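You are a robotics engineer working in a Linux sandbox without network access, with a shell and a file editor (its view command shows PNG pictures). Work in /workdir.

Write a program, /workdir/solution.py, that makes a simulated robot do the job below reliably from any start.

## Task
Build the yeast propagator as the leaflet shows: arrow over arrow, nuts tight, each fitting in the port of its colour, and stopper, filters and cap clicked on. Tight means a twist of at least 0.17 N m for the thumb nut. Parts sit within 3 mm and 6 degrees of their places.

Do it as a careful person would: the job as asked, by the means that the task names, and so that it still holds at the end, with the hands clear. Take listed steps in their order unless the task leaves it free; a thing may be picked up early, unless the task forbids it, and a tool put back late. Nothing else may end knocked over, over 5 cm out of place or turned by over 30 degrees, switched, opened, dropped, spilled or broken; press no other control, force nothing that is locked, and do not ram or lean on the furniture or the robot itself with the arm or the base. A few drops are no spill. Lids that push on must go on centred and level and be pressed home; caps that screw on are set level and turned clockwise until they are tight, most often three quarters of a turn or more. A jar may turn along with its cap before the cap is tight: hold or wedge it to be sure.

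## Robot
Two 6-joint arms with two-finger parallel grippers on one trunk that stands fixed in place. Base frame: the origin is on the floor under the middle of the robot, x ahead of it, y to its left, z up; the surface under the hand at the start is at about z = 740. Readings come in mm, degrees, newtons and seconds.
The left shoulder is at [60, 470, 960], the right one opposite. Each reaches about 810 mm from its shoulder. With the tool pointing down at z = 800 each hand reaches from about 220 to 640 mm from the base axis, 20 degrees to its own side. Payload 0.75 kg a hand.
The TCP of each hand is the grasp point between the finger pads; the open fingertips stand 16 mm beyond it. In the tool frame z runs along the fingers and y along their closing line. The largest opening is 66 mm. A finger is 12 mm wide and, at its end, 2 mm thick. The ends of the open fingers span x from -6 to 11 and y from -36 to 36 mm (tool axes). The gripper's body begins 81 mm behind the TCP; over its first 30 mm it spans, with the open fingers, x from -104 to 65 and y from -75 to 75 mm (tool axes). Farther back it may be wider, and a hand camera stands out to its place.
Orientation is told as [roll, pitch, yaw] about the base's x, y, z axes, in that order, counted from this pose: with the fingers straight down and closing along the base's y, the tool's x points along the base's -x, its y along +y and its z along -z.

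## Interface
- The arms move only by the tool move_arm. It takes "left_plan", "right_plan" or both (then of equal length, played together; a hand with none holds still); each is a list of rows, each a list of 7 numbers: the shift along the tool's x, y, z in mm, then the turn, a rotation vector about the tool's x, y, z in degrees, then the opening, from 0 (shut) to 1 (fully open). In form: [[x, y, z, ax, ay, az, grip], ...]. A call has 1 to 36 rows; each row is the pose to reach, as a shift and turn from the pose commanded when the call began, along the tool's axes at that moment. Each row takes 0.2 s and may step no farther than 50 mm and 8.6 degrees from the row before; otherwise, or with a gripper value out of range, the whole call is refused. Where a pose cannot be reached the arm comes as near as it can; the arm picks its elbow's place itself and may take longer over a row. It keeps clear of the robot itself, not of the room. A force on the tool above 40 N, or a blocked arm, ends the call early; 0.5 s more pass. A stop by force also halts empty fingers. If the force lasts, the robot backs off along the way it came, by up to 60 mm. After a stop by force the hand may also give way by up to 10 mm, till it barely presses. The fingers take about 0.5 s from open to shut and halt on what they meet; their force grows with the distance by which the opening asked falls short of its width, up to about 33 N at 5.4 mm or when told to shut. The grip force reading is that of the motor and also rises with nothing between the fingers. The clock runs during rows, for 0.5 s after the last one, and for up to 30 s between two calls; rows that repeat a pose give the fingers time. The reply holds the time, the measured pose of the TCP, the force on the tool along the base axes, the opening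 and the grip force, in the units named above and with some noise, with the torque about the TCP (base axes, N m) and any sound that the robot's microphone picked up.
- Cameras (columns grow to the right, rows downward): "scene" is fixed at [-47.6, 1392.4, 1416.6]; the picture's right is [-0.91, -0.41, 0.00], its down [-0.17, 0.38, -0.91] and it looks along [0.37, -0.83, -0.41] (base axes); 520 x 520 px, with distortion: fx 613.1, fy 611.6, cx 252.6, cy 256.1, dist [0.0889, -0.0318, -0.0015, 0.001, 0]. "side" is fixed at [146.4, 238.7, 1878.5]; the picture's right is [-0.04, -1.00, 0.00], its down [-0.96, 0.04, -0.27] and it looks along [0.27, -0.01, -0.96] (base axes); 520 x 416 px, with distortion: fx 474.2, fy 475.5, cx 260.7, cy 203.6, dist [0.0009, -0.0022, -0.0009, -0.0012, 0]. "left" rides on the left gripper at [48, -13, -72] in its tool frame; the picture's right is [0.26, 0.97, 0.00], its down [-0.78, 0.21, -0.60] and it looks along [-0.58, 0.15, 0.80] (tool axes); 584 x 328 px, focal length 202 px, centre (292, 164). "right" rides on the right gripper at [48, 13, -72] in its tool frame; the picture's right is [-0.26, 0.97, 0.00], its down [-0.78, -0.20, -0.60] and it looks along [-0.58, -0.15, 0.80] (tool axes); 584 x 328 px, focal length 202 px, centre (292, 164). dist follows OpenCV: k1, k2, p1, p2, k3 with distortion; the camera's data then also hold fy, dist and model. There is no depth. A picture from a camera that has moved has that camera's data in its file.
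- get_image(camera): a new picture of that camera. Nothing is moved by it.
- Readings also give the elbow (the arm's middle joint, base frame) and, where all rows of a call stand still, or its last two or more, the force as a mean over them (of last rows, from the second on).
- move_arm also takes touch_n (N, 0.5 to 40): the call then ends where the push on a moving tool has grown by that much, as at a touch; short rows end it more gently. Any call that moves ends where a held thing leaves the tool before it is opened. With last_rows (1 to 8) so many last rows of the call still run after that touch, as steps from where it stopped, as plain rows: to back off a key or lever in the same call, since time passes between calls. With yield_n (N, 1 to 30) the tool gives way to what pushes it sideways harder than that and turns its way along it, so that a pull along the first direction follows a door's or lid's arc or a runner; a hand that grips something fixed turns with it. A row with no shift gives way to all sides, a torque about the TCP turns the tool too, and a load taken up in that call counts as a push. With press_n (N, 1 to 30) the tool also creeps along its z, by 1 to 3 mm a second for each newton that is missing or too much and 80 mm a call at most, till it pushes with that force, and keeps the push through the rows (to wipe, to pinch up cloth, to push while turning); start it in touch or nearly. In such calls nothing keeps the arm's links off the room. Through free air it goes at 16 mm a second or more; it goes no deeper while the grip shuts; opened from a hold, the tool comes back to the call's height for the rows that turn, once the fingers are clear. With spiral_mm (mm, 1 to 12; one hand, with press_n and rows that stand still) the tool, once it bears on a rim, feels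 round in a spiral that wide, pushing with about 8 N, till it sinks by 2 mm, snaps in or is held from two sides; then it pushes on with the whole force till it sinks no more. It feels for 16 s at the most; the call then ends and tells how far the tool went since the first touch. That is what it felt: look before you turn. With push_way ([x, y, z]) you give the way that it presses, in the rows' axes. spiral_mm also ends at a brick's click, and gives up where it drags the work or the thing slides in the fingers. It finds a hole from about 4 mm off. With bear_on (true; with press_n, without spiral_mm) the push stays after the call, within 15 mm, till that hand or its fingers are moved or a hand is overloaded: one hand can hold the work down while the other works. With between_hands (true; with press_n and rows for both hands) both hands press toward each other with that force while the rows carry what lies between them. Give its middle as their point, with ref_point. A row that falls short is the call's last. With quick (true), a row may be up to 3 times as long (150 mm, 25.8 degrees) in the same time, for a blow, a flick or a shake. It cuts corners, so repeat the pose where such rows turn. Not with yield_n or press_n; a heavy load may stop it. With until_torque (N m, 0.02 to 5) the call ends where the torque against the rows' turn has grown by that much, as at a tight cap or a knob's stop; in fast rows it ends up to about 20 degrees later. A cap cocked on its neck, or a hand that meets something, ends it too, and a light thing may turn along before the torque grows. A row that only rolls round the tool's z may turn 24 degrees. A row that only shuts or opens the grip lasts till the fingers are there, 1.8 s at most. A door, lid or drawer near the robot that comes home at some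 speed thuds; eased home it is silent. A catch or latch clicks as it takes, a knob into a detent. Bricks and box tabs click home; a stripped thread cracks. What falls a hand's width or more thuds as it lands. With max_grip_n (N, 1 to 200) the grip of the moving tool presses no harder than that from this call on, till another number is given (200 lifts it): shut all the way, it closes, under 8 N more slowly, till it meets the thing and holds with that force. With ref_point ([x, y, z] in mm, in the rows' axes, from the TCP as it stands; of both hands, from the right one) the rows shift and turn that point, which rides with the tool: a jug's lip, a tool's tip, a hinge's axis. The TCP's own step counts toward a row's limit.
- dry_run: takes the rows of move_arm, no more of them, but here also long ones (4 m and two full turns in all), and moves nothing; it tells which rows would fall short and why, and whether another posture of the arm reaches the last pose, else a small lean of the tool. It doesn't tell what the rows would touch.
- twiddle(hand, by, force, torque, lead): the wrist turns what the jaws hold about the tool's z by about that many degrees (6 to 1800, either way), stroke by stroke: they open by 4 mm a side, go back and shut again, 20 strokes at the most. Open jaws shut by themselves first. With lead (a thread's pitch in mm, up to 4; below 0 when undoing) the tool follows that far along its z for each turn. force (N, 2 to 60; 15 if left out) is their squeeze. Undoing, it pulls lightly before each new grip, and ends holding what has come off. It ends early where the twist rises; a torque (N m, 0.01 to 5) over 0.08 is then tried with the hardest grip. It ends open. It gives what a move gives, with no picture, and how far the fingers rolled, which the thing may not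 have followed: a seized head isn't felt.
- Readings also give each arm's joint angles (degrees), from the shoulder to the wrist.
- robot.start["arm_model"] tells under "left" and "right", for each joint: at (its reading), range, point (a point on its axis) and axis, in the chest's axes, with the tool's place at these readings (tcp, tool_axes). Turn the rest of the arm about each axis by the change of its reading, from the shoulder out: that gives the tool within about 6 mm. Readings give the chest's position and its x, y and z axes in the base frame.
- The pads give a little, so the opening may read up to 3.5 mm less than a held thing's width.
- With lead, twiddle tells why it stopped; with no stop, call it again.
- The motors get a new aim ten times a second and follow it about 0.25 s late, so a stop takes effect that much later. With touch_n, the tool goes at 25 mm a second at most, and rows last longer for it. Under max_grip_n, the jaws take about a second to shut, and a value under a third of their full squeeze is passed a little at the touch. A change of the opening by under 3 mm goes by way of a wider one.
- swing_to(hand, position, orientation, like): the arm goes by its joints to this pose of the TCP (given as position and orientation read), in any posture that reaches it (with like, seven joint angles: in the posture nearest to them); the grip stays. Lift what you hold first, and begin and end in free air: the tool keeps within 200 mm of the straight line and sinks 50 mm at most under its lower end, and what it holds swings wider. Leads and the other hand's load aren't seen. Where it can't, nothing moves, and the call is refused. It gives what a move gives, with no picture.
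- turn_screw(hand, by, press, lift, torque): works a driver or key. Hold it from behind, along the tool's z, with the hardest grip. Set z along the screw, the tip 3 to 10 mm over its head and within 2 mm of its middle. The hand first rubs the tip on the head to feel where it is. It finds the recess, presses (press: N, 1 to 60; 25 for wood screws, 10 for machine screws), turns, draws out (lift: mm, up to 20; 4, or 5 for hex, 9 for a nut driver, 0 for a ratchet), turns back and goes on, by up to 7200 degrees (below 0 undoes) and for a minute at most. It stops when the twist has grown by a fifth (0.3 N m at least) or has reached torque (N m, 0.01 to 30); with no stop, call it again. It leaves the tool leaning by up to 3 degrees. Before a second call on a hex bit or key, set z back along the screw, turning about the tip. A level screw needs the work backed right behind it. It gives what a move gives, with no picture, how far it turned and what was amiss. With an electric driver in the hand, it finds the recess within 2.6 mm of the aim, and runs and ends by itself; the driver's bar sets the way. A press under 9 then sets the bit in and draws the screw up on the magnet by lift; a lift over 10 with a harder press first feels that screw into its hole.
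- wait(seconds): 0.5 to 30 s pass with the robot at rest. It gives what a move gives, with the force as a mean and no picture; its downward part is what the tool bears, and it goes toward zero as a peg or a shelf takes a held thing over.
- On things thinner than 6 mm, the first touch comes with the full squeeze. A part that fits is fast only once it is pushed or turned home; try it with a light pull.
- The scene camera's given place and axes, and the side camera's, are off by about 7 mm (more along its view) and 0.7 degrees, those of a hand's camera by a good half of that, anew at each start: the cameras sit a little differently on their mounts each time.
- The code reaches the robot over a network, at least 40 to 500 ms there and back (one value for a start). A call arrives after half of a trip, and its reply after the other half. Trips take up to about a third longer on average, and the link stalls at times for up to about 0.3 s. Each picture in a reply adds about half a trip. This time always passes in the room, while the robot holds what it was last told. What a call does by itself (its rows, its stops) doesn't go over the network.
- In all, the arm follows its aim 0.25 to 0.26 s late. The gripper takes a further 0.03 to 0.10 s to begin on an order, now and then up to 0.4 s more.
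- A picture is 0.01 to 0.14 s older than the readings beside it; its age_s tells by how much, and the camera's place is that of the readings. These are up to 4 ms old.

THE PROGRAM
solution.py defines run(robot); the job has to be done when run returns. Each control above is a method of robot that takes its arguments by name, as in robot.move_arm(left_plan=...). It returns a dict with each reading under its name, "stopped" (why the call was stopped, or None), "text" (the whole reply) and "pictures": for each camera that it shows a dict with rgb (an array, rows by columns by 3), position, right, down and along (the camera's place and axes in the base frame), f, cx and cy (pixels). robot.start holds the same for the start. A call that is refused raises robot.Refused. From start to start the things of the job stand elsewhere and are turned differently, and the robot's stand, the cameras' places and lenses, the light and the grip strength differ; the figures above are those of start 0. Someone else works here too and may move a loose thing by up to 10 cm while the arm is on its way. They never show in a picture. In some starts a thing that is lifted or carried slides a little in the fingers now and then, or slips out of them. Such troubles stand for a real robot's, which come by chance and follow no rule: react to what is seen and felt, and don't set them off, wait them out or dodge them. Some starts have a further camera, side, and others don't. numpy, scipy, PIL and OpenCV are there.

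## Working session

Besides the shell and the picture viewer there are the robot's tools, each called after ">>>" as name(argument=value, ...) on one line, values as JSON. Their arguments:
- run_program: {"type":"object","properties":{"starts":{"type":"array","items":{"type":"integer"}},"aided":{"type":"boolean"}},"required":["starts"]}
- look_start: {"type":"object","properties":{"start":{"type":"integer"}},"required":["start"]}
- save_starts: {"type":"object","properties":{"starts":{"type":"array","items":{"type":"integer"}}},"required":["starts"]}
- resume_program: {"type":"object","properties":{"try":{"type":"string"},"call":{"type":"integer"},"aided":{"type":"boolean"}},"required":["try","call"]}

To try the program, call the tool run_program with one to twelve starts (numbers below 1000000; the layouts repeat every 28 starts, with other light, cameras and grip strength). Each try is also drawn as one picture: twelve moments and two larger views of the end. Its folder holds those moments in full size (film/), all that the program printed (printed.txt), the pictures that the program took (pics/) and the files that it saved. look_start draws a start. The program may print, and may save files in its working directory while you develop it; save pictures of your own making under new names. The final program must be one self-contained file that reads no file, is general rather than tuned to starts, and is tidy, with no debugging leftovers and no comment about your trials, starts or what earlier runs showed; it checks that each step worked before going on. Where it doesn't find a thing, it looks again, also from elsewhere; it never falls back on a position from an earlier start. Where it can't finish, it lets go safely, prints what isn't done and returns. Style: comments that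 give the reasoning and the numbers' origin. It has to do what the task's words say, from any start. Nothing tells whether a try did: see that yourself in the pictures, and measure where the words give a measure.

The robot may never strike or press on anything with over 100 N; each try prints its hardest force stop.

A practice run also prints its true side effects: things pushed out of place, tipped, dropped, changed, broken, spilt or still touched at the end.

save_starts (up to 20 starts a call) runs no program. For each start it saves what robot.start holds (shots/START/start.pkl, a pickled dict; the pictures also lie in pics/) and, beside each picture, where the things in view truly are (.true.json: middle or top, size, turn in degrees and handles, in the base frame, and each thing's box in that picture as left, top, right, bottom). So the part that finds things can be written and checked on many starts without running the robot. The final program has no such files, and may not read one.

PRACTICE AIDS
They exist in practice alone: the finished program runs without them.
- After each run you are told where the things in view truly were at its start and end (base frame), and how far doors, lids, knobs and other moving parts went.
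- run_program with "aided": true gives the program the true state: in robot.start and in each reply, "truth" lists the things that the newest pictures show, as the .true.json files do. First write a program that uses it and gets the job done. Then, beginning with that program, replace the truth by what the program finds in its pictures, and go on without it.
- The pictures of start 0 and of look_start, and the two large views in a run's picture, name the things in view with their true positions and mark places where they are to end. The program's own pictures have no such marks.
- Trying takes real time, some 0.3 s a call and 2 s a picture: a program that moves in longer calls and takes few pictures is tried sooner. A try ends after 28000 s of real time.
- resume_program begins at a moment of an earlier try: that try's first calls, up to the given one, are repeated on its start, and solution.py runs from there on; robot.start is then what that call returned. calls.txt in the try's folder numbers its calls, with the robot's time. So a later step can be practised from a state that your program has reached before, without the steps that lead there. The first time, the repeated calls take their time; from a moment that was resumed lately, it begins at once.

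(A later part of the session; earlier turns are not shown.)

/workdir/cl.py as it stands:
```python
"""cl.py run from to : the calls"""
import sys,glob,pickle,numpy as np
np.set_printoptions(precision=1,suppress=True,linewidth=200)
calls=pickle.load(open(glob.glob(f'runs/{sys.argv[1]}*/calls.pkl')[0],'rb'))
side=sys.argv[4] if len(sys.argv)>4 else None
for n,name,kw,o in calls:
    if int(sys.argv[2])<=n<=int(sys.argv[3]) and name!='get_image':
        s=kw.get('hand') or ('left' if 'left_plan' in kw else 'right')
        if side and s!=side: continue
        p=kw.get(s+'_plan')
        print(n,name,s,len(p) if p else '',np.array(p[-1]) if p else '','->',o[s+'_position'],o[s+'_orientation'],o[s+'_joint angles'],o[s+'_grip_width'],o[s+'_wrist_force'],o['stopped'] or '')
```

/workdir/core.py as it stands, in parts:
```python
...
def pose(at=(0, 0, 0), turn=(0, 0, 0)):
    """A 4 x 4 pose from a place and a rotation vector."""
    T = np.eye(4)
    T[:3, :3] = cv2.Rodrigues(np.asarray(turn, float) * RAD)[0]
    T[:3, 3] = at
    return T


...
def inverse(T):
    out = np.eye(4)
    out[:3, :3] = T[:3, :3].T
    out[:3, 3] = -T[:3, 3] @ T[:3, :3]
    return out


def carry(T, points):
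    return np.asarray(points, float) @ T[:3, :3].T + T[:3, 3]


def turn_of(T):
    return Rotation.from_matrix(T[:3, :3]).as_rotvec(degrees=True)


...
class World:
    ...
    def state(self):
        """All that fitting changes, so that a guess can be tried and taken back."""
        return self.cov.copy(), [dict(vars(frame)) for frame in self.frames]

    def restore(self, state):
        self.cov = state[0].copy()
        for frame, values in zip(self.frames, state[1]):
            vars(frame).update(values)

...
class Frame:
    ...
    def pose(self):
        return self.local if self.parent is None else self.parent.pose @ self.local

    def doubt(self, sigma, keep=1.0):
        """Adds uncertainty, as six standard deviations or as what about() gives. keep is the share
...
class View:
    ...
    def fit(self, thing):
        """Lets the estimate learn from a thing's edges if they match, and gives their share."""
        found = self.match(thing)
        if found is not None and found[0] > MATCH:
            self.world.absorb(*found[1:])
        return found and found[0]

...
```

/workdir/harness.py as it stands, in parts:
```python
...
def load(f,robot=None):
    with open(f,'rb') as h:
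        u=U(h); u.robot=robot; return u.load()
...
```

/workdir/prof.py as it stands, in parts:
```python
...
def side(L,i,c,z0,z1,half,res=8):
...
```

```bash
cd /workdir; python show.py 039_start49 94,95,99,100,107,108 s=1.3; python cl.py 039_start49 96 103
```

```text
96 swing_to left   -> [514.4, 248.9, 960.2] [0.3, 0.0, -21.9] [26.1, 31.3, 0.0, 63.6, -0.3, 85.2, 4.1] 7.2 [2.4, -0.2, -3.5] 
97 swing_to left   -> [516.7, 251.7, 945.4] [-1.7, 0.5, -22.5] [24.9, 32.1, 0.0, 65.1, 1.8, 83.3, 2.1] 7.2 [0.1, 0.2, -0.3] 
98 swing_to left   -> [517.7, 251.7, 940.3] [-1.8, 0.1, -22.7] [24.8, 32.1, 0.0, 66.0, 1.9, 82.0, 1.7] 7.2 [5.6, -1.9, 0.7] 
101 move_arm left 19 [  3.2   4.9 105.3  -1.1  -3.5   2.8   0. ] -> [525.8, 247.4, 885.8] [-1.2, -7.2, -24.8] [25.1, 31.7, 0.0, 77.8, 1.3, 63.3, -0.3] 3.7 [2.1, -0.7, -2.7] stopped in row 17 (left hand): the force on the tool passed its limit at 43 N (the readings are from after the stop); the commanded pose is now the measured one
102 wait right   -> [439.6, 110.6, 936.7] [12.1, -49.7, 53.9] [53.2, 44.3, 0.0, 59.3, 26.3, 29.5, -23.8] 65.9 [-2.1, -1.9, -1.0] 
103 move_arm left 9 [ -16.9   -3.1 -123.8    0.2   -2.9    0.6    0. ] -> [526.5, 247.4, 1000.2] [-1.2, -8.5, -25.1] [25.0, 26.6, 0.0, 64.2, 1.3, 80.8, -0.3] 3.7 [2.0, -0.7, -4.4] 
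```

View /workdir/v/a.png

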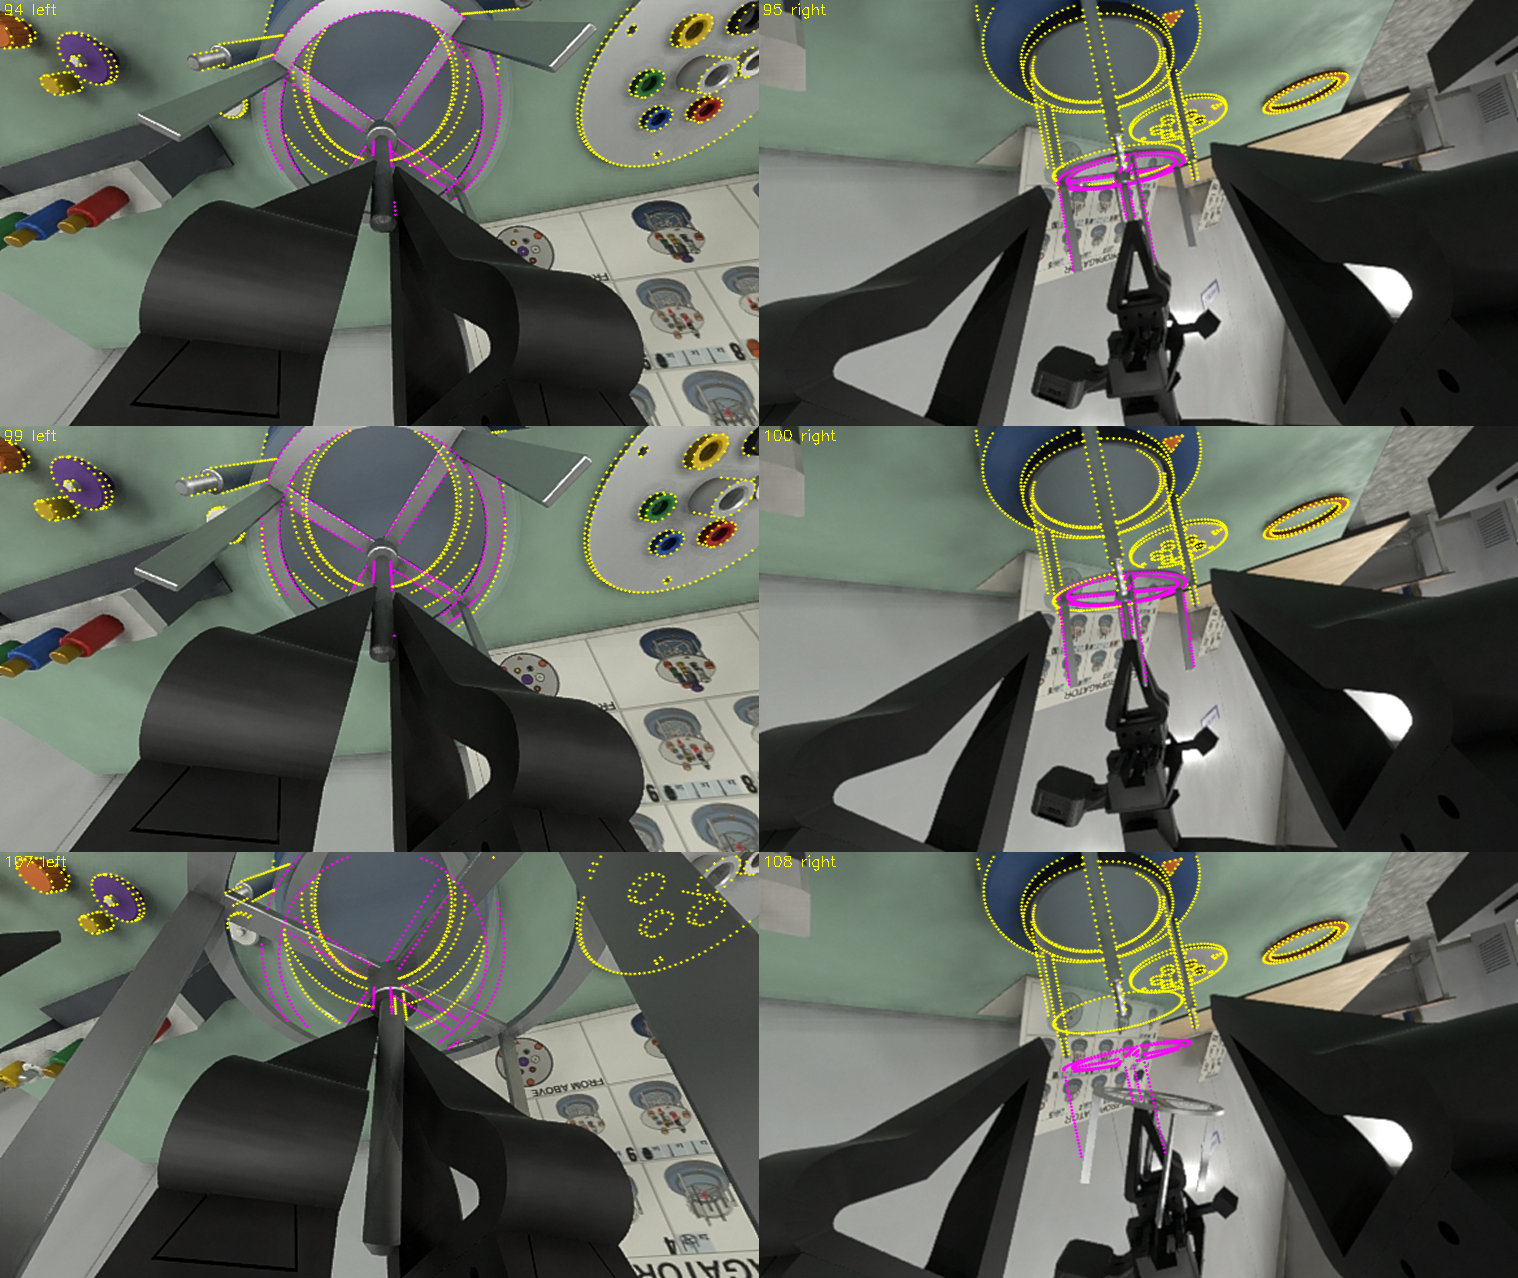

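```bash
cd /workdir; ./lg 039_start51 850 876 | grep -v REFUSED | cut -c1-150; python show.py 039_start51 865,866,868,869,878,879,902,903 s=2.6 box="(190,60,400,260)" cols=4 dots=1
```

```text
 850 r off [-.78 -1.15 -3.26] F [-3.7 -4.2 3.3]
 851 look r temperature probe:0.67
 851 travel right 0 4 6
 852 r off [-.44 -1.44 1.58] F [-5.0 -4.1 2.1]
 853 look r temperature probe:0.7
 855 down right off [-1.18 .56 -.55] [-.18 .32 .16] F [-4.8 -3.3 2.3] run [.8 2.27 -1.06 3.49 -2.29 -2.55] [-.4 .4 -15.] [-.3 -.4 -1.8]
 857 down right off [-.22 -.06 -.57] [-.08 -.07 .3] F [-4.0 -4.0 2.5] run [.8 2.27 -1.06 3.49 -2.29 -2.54] [-.4 .4 -15.] [-.3 -.4 -1.8]
 858 closed right temperature probe 16.3 32.0 at [-.97 .69 -.29]
 859 r off [-.47 -2.27 -3.22] F [.6 1.3 -5.2]
 860 look r temperature probe:0.46
 860 CHECKPOINT temperature probe t 1506.6 real 2266
 860 travel right 0 7 9
 861 r off [-1.37 -1.49 -2.72] F [3.6 3.6 -4.0]
 863 look r temperature probe:0.55
 863 travel left 0 20 29
 864 l off [-1.42 -.89 1.41] F [-4.3 4.8 -.1]
 866 look lr temperature probe:0.55
 866 travel left 0 4 6
 867 l off [1.78 .98 2.06] F [-.1 -.3 2.7]
 869 look lr temperature probe:0.54
 871 l off [2.04 -2.06 3.22] F [-.5 -.2 2.7]
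 871 down left off [2.03 -2.1 3.22] [-.37 -.28 .15] F [-.5 -.2 2.7] run [.8 1.21 1.54 -3.79 -2. 4.12] [.4 .3 -15.2] [-1.2 1.1 -.6]
 873 l off [.5 .74 .96] F [-.7 .3 4.2]
 873 down left off [.48 .71 .96] [.03 -.17 .21] F [-.7 .3 4.2] run [.8 1.21 1.54 -3.79 -2. 4.12] [.4 .3 -15.2] [-1.2 1.1 -.6]
 875 l off [1.19 -1.9 2.6] F [.3 -1.2 3.8]
 875 down left off [1.18 -1.91 2.6] [-.28 -.28 -.25] F [.3 -1.2 3.8] run [.8 1.21 1.54 -3.79 -2. 4.12] [.4 .3 -15.2] [-1.2 1.1 -.6]
```

View /workdir/v/a.png

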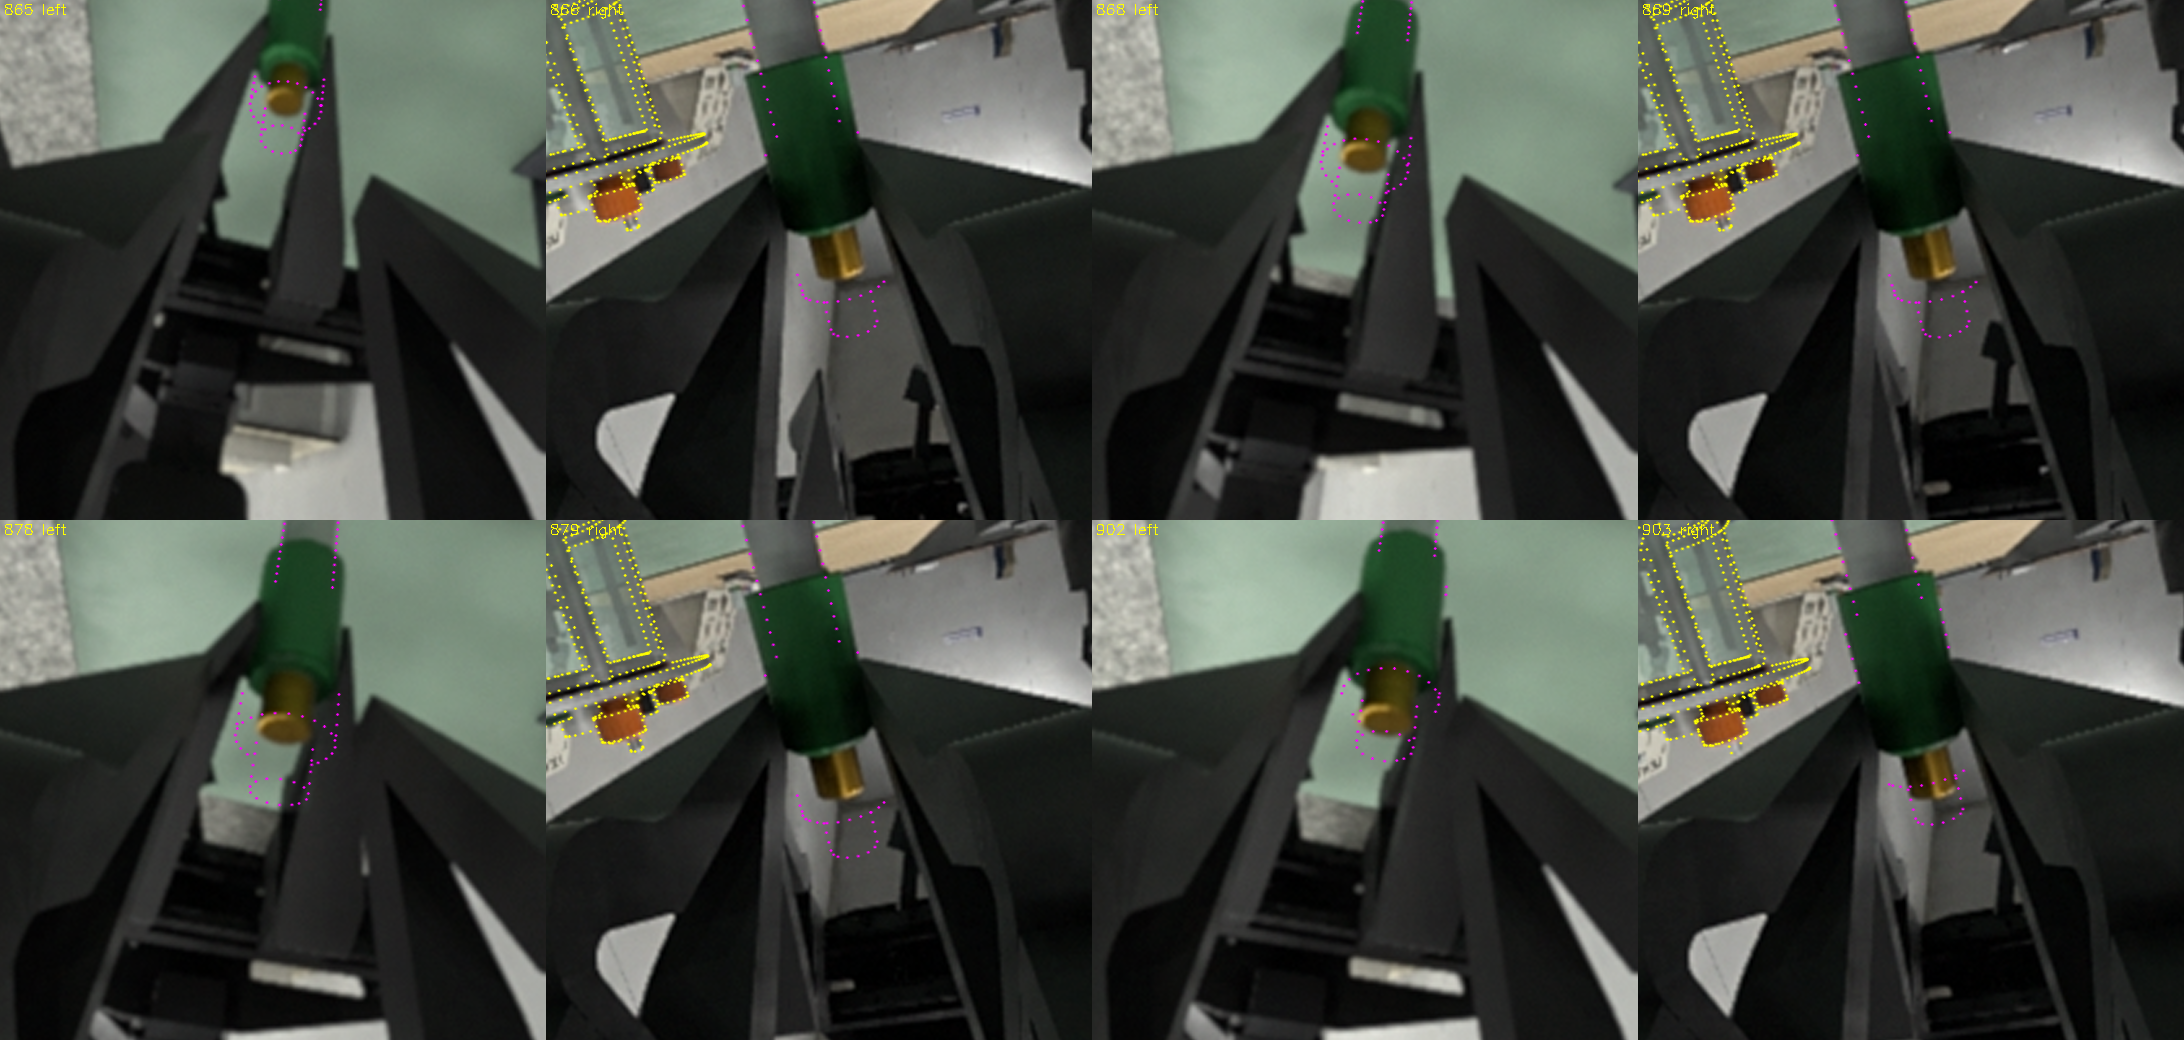

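```bash
cd /workdir; cat > t22.py <<'E'
"""in-hand pose of every held part at every look, found with a wide search along its axis"""
import sys,glob,harness,numpy as np
import core as c
from multiprocessing import Pool
def one(d):
    out=[]; ref={}
    for f in sorted(glob.glob(d+'/snap/[0-9]*.pkl')):
        n=int(f[-8:-4]); rig,x=harness.load(f)
        if not isinstance(x,tuple): continue
        vs,wary=x
        for arm in rig.both:
            t=arm.held; v=[v for v in vs if v.arm is arm]
            if not t or not v: continue
            v=v[0]; v.__dict__.pop('image',None)
            key=(arm.side,t.name,arm.firm)
            if key not in ref: ref[key]=t.local.copy(); last=0
            st=rig.world.state(); res=[]
            for dz in (0,-5,-10,-15,-20,5,10):
                rig.world.restore(st); t.local=t.local@c.pose(dz*c.Z); t.doubt(t.play*.6)
                s=v.fit(t) or 0; res.append((s-.03*(dz!=0),t.local.copy()))
                if dz==0 and s>.85: break
            rig.world.restore(st)
            s,L=max(res,key=lambda r:r[0]); D=c.inverse(ref[key])@L
            z=c.carry(D,arm.hold.height*c.Z)-arm.hold.height*c.Z
            if abs(z[2]-last)>2.5: out.append(f'{n}{arm.side[0]} {t.name} s{s:.2f} {z.round(1)} {c.turn_of(D).round(0)}')
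            last=z[2]
    return d[-7:]+' '+' | '.join(out)
if __name__=='__main__':
    for r in Pool(2).imap(one,sorted(sum((glob.glob(f'runs/{a}*') for a in sys.argv[1:]),[]))): print(r,flush=True)
E
time python t22.py 037 038 039 2>&1 | sed -E 's/\[ +/[/g; s/  +/ /g' | cut -c1-600
```

```text
start28 51l vessel s0.61 [-0.2 -0.5 -18.7] [-9. -2. 0.] | 62l vessel s0.50 [2.1 0.8 -7. ] [-3. 1. -1.] | 66l vessel s0.75 [0.8 -0.1 -17.9] [-10. -1. -0.] | 702l stopper s0.85 [-0.1 0.1 -4.6] [-1. -0. 0.]
start29 51l vessel s0.68 [-0.4 -0.7 4.4] [2. -0. 0.] | 59l vessel s0.83 [3.6 -1. 14.1] [1. -1. -1.] | 651r sample pipe s0.91 [-0.1 2.1 2.6] [-0. 0. -0.]
start30 64l vessel s0.62 [0.7 -2.5 7.7] [5. 0. -1.] | 156l impeller 1 s0.51 [-1.8 1.4 3.2] [0. 1. -0.] | 160l impeller 1 s0.79 [-0.2 2.8 -0.8] [0. 1. 1.] | 223l impeller 2 s0.51 [-1.9 -1. 5.9] [2. -1. -0.] | 227l impeller 2 s0.84 [-1.4 2.9 -0.7] [-1. 0. 0.] | 231l impeller 2 s0.85 [-1.9 1.4 1.9] [0. -1. 0.]
start31 51l vessel s0.69 [-1. -1.1 2.6] [2. 1. 0.]
start32 51l vessel s0.77 [-1.9 -1.3 3.3] [2. 1. 1.] | 114r impeller 1 s0.71 [1.8 0.2 2.8] [-0. 1. 0.] | 116r impeller 1 s0.64 [-2.6 0.1 -1.7] [-1. 2. -0.] | 992r condenser s0.61 [0.2 0.3 -7.2] [0. -0. 0.] | 994r condenser s0.67 [-0.5 1.6 3.8] [-2. -1. 0.] | 997r condenser s0.65 [0.2 0. -0.9] [0. -0. 0.] | 1000r condenser s0.67 [-0.5 0.7 2.6] [0. -1. 0.] | 1078l cap s0.83 [-0.4 1.7 -2.4] [-1. 0. 0.]
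start33 53l vessel s0.70 [0.4 -0.3 5.4] [3. 2. -0.] | 74l vessel s0.80 [1.9 -0.6 11.4] [1. 1. -0.] | 129l impeller 1 s0.75 [0.7 -1.2 3.1] [-1. -1. 0.] | 133l impeller 1 s0.82 [-0.4 0.4 -0.5] [-1. -1. 0.] | 212l gasket s0.99 [0.9 0.7 -6.3] [-1. -1. -1.] | 655l stopper s0.91 [-0.2 -0.1 -2.3] [-0. 0. 0.]
start34 53l vessel s0.82 [-0.6 -0.8 5.4] [3. -0. 0.] | 57l vessel s0.78 [-1. -0.7 -1.2] [3. 0. 1.] | 61l vessel s0.76 [-1.1 -1. 5.1] [3. 0. 1.] | 203l gasket s0.88 [-0.8 -0.8 -3.5] [-1. 2. 1.] | 207l gasket s1.00 [-0.7 -1. -8. ] [-2. -2. 1.] | 966r condenser s0.74 [-0.1 1.6 2.5] [-2. -0. 0.] | 968r condenser s0.74 [-0. 0.8 -2.6] [2. 0. 0.] | 1016l condenser s0.79 [0.7 -1.9 -6.2] [0. 0. 0.]
start35 51l vessel s0.62 [1. -0.2 3.4] [3. 1. -0.] | 55l vessel s0.73 [2.5 -1.3 10. ] [1. 1. -1.] | 59l vessel s0.71 [0.2 -0.7 3.3] [3. 1. 0.] | 86l vessel s0.71 [2.4 -1.8 9.2] [1. 1. -1.] | 778l stopper s0.83 [-0.1 -1.5 2.4] [1. -0. 0.] | 819l sample pipe s0.85 [-0.2 -0.4 -0.9] [1. -0. 0.] | 827l sample pipe s0.84 [-0.2 -0.1 2.6] [1. -0. 0.] | 870l air pipe s0.88 [-0.5 0.7 3.5] [-0. -0. 0.] | 1150l cap s0.71 [-0.2 0.9 -20.1] [2. -0. -0.] | 1157l cap s0.88 [0. -1.7 1.5] [-5. 0. 0.]
start36 51l vessel s0.69 [-1.5 -0.2 3.9] [2. 1. 1.] | 66l vessel s0.79 [1.3 -1.7 9.1] [1. 1. -0.]
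start37 51l vessel s0.63 [-0.8 -0.5 4.2] [2. -0. 0.] | 55l vessel s0.69 [1.5 -1.3 7.1] [-0. 1. -0.] | 59l vessel s0.68 [-1. -0.5 3.9] [2. 0. 1.] | 74l vessel s0.69 [1.9 -1.2 10.1] [0. 2. -0.] | 810l sample pipe s0.81 [-0.2 -0.2 5.2] [1. 0. -0.] | 815l sample pipe s0.81 [-0.2 -0.4 0.5] [1. 0. -0.] | 883r temperature probe s0.94 [0. 0.5 -7.7] [-0. -0. -0.] | 899r temperature probe s0.83 [0.1 0.2 -10.3] [0. -0. 0.] | 904l temperature probe s0.87 [0.6 -1.4 -7.3] [-0. -0. 0.] | 1043r condenser s0.72 [-0.2 2.3 2.7] [-5. -1. -0.] | 1045r condenser s0.75 [0. 0.8 0.2] [0. -0. -0.] | 1121l cap s0.72 [-0
start38 64l vessel s0.65 [-1. -0.3 5.1] [2. -0. 0.] | 68l vessel s0.78 [0.4 -2.1 8.6] [0. 1. -0.] | 72l vessel s0.73 [1.6 -3.1 15.9] [2. -0. -1.] | 85l vessel s0.75 [-0.8 -1.7 6.5] [1. -1. 0.] | 757l stopper s0.88 [0.1 -1.1 -1.5] [3. 1. 0.] | 809l sample pipe s0.89 [-0.1 -0. 2.1] [0. -0. 0.] | 1034r condenser s0.70 [-1. 3. 5.] [-4. -2. 0.] | 1036r condenser s0.74 [-0.4 1.1 2. ] [-1. -1. 0.]
start39 51l vessel s0.77 [-0.3 -0.8 4.9] [3. -1. 0.]
start40 53l vessel s0.81 [-1.2 -0.6 5.4] [3. -1. 0.]
start41 51l vessel s0.64 [-1.3 -0. 3.6] [2. 0. 1.] | 59l vessel s0.84 [1.3 -2. 9.5] [1. 1. -0.] | 781l sample pipe s0.87 [-0.2 -0.9 3.1] [1. -0. 0.] | 785l sample pipe s0.84 [-0.2 -0.3 -1.3] [0. -0. -0.] | 1014l acidity probe s0.78 [0.9 -1.3 -4.2] [-4. -3. 0.] | 1018l acidity probe s0.76 [0.6 -0.9 -1.7] [1. 1. 0.] | 1125l cap s0.84 [-0.8 1. -2.7] [0. 0. -0.] | 1142l cap s0.78 [1.2 -1.8 0.6] [-5. -3. 0.] | 1149l cap s0.80 [0.1 -0.2 -2. ] [-2. -2. 0.]
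start42 51l vessel s0.71 [0.6 -0.8 4.3] [2. 1. -0.] | 55l vessel s0.82 [3.5 -0.2 10.3] [-0. 1. -1.] | 70l vessel s0.79 [0.4 -1.1 5.8] [1. -1. -0.] | 203l gasket s0.99 [-0.7 -0.9 3.6] [3. 2. 1.] | 695l stopper s0.83 [-0.4 0.1 -1.5] [-5. -1. 0.] | 743l sample pipe s0.90 [-0.1 -0.1 2. ] [0. -0. -0.]
start43 51l vessel s0.66 [-1.3 -0.7 3.6] [2. 2. 1.] | 925r condenser s0.71 [-0. 0.2 -8.4] [-1. -1. 0.] | 937r condenser s0.65 [-0.4 1.4 1.1] [1. -0. -0.]
start44 51l vessel s0.62 [-0.7 -0.8 2.9] [3. 1. 0.] | 68l vessel s0.66 [3. -0.6 9.9] [1. 0. -1.] | 140l impeller 1 s0.69 [-0.4 -0.9 1.7] [1. -0. -0.] | 144l impeller 1 s0.65 [0.2 0.8 -1.2] [-2. 1. 0.] | 363l nut 2 s0.78 [-0.9 1.3 2.9] [0. 0. -0.] | 820l air pipe s0.83 [-0.4 0.5 2.7] [-1. -1. 0.] | 1033r condenser s0.68 [-0.7 2.4 3.3] [-3. -1. 0.] | 1036r condenser s0.71 [0.8 -2.4 -0.7] [-4. -2. 0.] | 1124l cap s0.80 [0.5 -1.1 3.1] [-5. -2. -0.]
start45 51l vessel s0.74 [0.6 -0.5 5.5] [3. 0. -0.] | 732l stopper s0.86 [0.1 -1.6 1.1] [-3. -0. -0.] | 1260l exhaust filter s0.81 [0.1 0.1 2.8] [1. 1. 0.]
start46 72l vessel s0.66 [-1.6 -1.4 3. ] [2. 2. 1.]
start47 51l vessel s0.77 [-0.9 -0.4 4.4] [3. 0. 0.] | 59l vessel s0.80 [2.2 -1.7 12. ] [0. 0. -1.] | 156l impeller 1 s0.86 [0.1 0.4 -0.8] [-1. 1. -1.] | 1189l cap s0.73 [0.5 -2.4 -21.1] [3. -0. -0.] | 1200l cap s0.89 [0.3 -0.6 1.5] [-1. -0. 0.] | 1227l air filter s0.87 [0.8 -0.1 3. ] [1. 1. 0.]
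start48 51l vessel s0.60 [0.8 -0.3 4.1] [3. 1. -0.] | 55l vessel s0.72 [1.8 -1.5 7.2] [1. -1. -0.] | 68l vessel s0.68 [3.6 -1. 10.5] [1. -0. -1.] | 138l impeller 1 s0.73 [-0.2 -0.2 -5.9] [-1. 0. -0.] | 715l sample pipe s0.84 [-0. -1.3 3. ] [1. 0. 0.] | 907l acidity probe s0.67 [-1.3 -1.1 2.3] [-1. 1. -0.] | 936r condenser s0.68 [-0.6 1.7 3.1] [-4. -1. -0.] | 939r condenser s0.76 [-0.2 0.2 0.6] [-0. -0. -0.]
start49 53l vessel s0.72 [1.2 -0. 4.3] [3. 0. -0.] | 57l vessel s0.78 [2.5 -0.6 7.3] [0. -1. -1.] | 61l vessel s0.78 [0.1 -0.5 3.9] [3. -0. -0.] | 108l baffle cage s0.30 [-0.7 1.2 10.2] [-4. -2. 3.] | 115l baffle cage s0.30 [-0.4 0.6 0.2] [-4. -2. 3.] | 122l baffle cage s0.27 [-0.7 1.2 10.2] [-4. -2. 3.] | 129l baffle cage s0.32 [-0.2 0.3 -4.7] [-4. -2. 3.] | 136l baffle cage s0.28 [-0.4 0.6 0.2] [-4. -2. 3.] | 139l baffle cage s0.27 [-0.7 1.2 10.2] [-4. -2. 3.]
start50 51l vessel s0.65 [0.6 -0.2 4.3] [2. 1. -0.] | 59l vessel s0.84 [3.2 -1. 9.6] [1. 0. -1.] | 68l vessel s0.76 [0.7 -0.4 2.6] [3. 1. -0.] | 746l sample pipe s0.83 [0.1 -0.4 -0.8] [1. 0. 0.] | 753l sample pipe s0.88 [0.1 -0.6 1.9] [1. 0. 0.] | 947r condenser s0.75 [-0.6 1.9 3.6] [-2. -1. -0.]
start51 51l vessel s0.60 [0.7 -0.6 6.5] [2. -0. -0.] | 55l vessel s0.61 [0. -0.2 -1.4] [2. 0. 0.] | 59l vessel s0.73 [2.7 -0.7 8.7] [1. 0. -1.] | 829l air pipe s0.82 [-0.8 1.2 3. ] [-2. -1. 0.] | 860r temperature probe s0.89 [-0.6 1. -13.3] [1. 1. 0.]
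real	1m5.558s
user	1m51.420s
sys	0m3.964s
```

```bash
cd /workdir && wc -l src/*.py && cat build.py && cat harness.py && cat exp4.py && cat whole.py
```

```text
   129 src/a_geometry.py
   154 src/b_shapes.py
   317 src/c_estimate.py
    62 src/d_eye.py
   299 src/e_find.py
   216 src/f_arm.py
   217 src/g_rig.py
   241 src/h_hands.py
   322 src/i_job.py
  1957 total
import glob,sys
def source(): return ''.join(open(f).read() for f in sorted(glob.glob('/workdir/src/[a-z]_*.py')))
def final(): return ''.join(l for l in source().splitlines(True) if '# DEBUG' not in l)
if __name__=='__main__':
    open('/workdir/core.py','w').write(source())
    if 'final' in sys.argv: open('/workdir/solution.py','w').write(final())
"""Development wrapper: logs, snapshots and checkpoints around core."""
import os,sys,io,pickle,time,traceback,json,types
os.environ.setdefault('OMP_NUM_THREADS','1')
import numpy as np, cv2
import core as c
cv2.setNumThreads(1)
np.set_printoptions(precision=2,suppress=True,linewidth=220)
def names():
    d={id(v):k for k,v in vars(c).items() if isinstance(v,c.Shape)}
    return d
class P(pickle.Pickler):
    N=None
    def persistent_id(s,o):
        if isinstance(o,c.Shape): return ('shape',names()[id(o)])
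        if isinstance(o,Proxy): return ('robot',)
        if isinstance(o,np.ndarray) and o.ndim==3 and o.shape[0]>200 and o.shape[2]==3:
            return ('png',cv2.imencode('.png',o)[1].tobytes()) if o.dtype==np.uint8 else ('none',)
class U(pickle.Unpickler):
    robot=None
    def persistent_load(s,p):
        if p[0]=='shape': return getattr(c,p[1])
        if p[0]=='robot': return s.robot
        if p[0]=='png': return cv2.imdecode(np.frombuffer(p[1],np.uint8),cv2.IMREAD_UNCHANGED)
def dump(o,f):
    with open(f,'wb') as h: P(h).dump(o)
def load(f,robot=None):
    with open(f,'rb') as h:
        u=U(h); u.robot=robot; return u.load()
def fmt(a):
    if isinstance(a,(float,np.floating)): return f'{a:.2f}'
    if isinstance(a,(list,tuple)): return '['+' '.join(map(fmt,a))+']'
    return str(a)
class Proxy:
    def __init__(s,robot,n=0):
        s.r=robot; s.n=n; s.start=robot.start; s.Refused=robot.Refused; s.f=open('log.txt','a'); s.t=0; s.calls=[]; s.t0=time.time()
    def log(s,*a): s.f.write(f'{s.n:4d} '+' '.join(map(fmt,a))+'\n'); s.f.flush()
    def __getattr__(s,name):
        def call(**kw):
            try: o=getattr(s.r,name)(**kw)
            except s.Refused as e:
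                s.log('REFUSED',name,e); raise
            s.n+=1; s.t=o.get('t',s.t)
            s.calls.append((s.n,name,kw,dict({k:v for k,v in o.items() if k!='pictures'},real=time.time()-s.t0,cpu=time.process_time())))
            extra=[l for l in o.get('text','').split('\n') if l and not l.startswith(('stops so far','t:','left_','right_','chest','left joints','right joints'))] if name!='get_image' else []
            if extra: s.log('TEXT',name,' | '.join(extra)[:400])
            return o
        return call
def run(robot,main,resume=None):
    os.makedirs('snap',exist_ok=True)
    px=Proxy(robot,resume[-1] if resume else 0)
    c.log=px.log
    def keep(rig,what):
        if isinstance(what,str):
            px.log('CHECKPOINT',what,'t',px.t,'real',round(time.time()-px.t0)); dump(rig,f'snap/ck{px.n:04d}.pkl')
        else: dump((rig,what),f'snap/{px.n:04d}.pkl')
    c.keep=keep
    f=resume and f'/workdir/runs/{resume[0]}/snap/ck{resume[1]:04d}.pkl'
    job=load(f,px) if resume and os.path.exists(f) else None
    try: main(px,job)
    except Exception:
        px.log(traceback.format_exc()); print(traceback.format_exc()[-90:])
    finally:
        px.log('END t',px.t,'real',round(time.time()-px.t0)); pickle.dump(px.calls,open('calls.pkl','wb'))
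import core as c
def main(robot,job):
    if job is None: return c.run(robot)
    job.reply=robot.start
    try:
        job.build(); print('built')
    except (c.Trouble,robot.Refused) as t: job.give_up(t)
import sys; sys.path.insert(0,'/workdir')
import harness, exp4
def run(robot): harness.run(robot,exp4.main)
```

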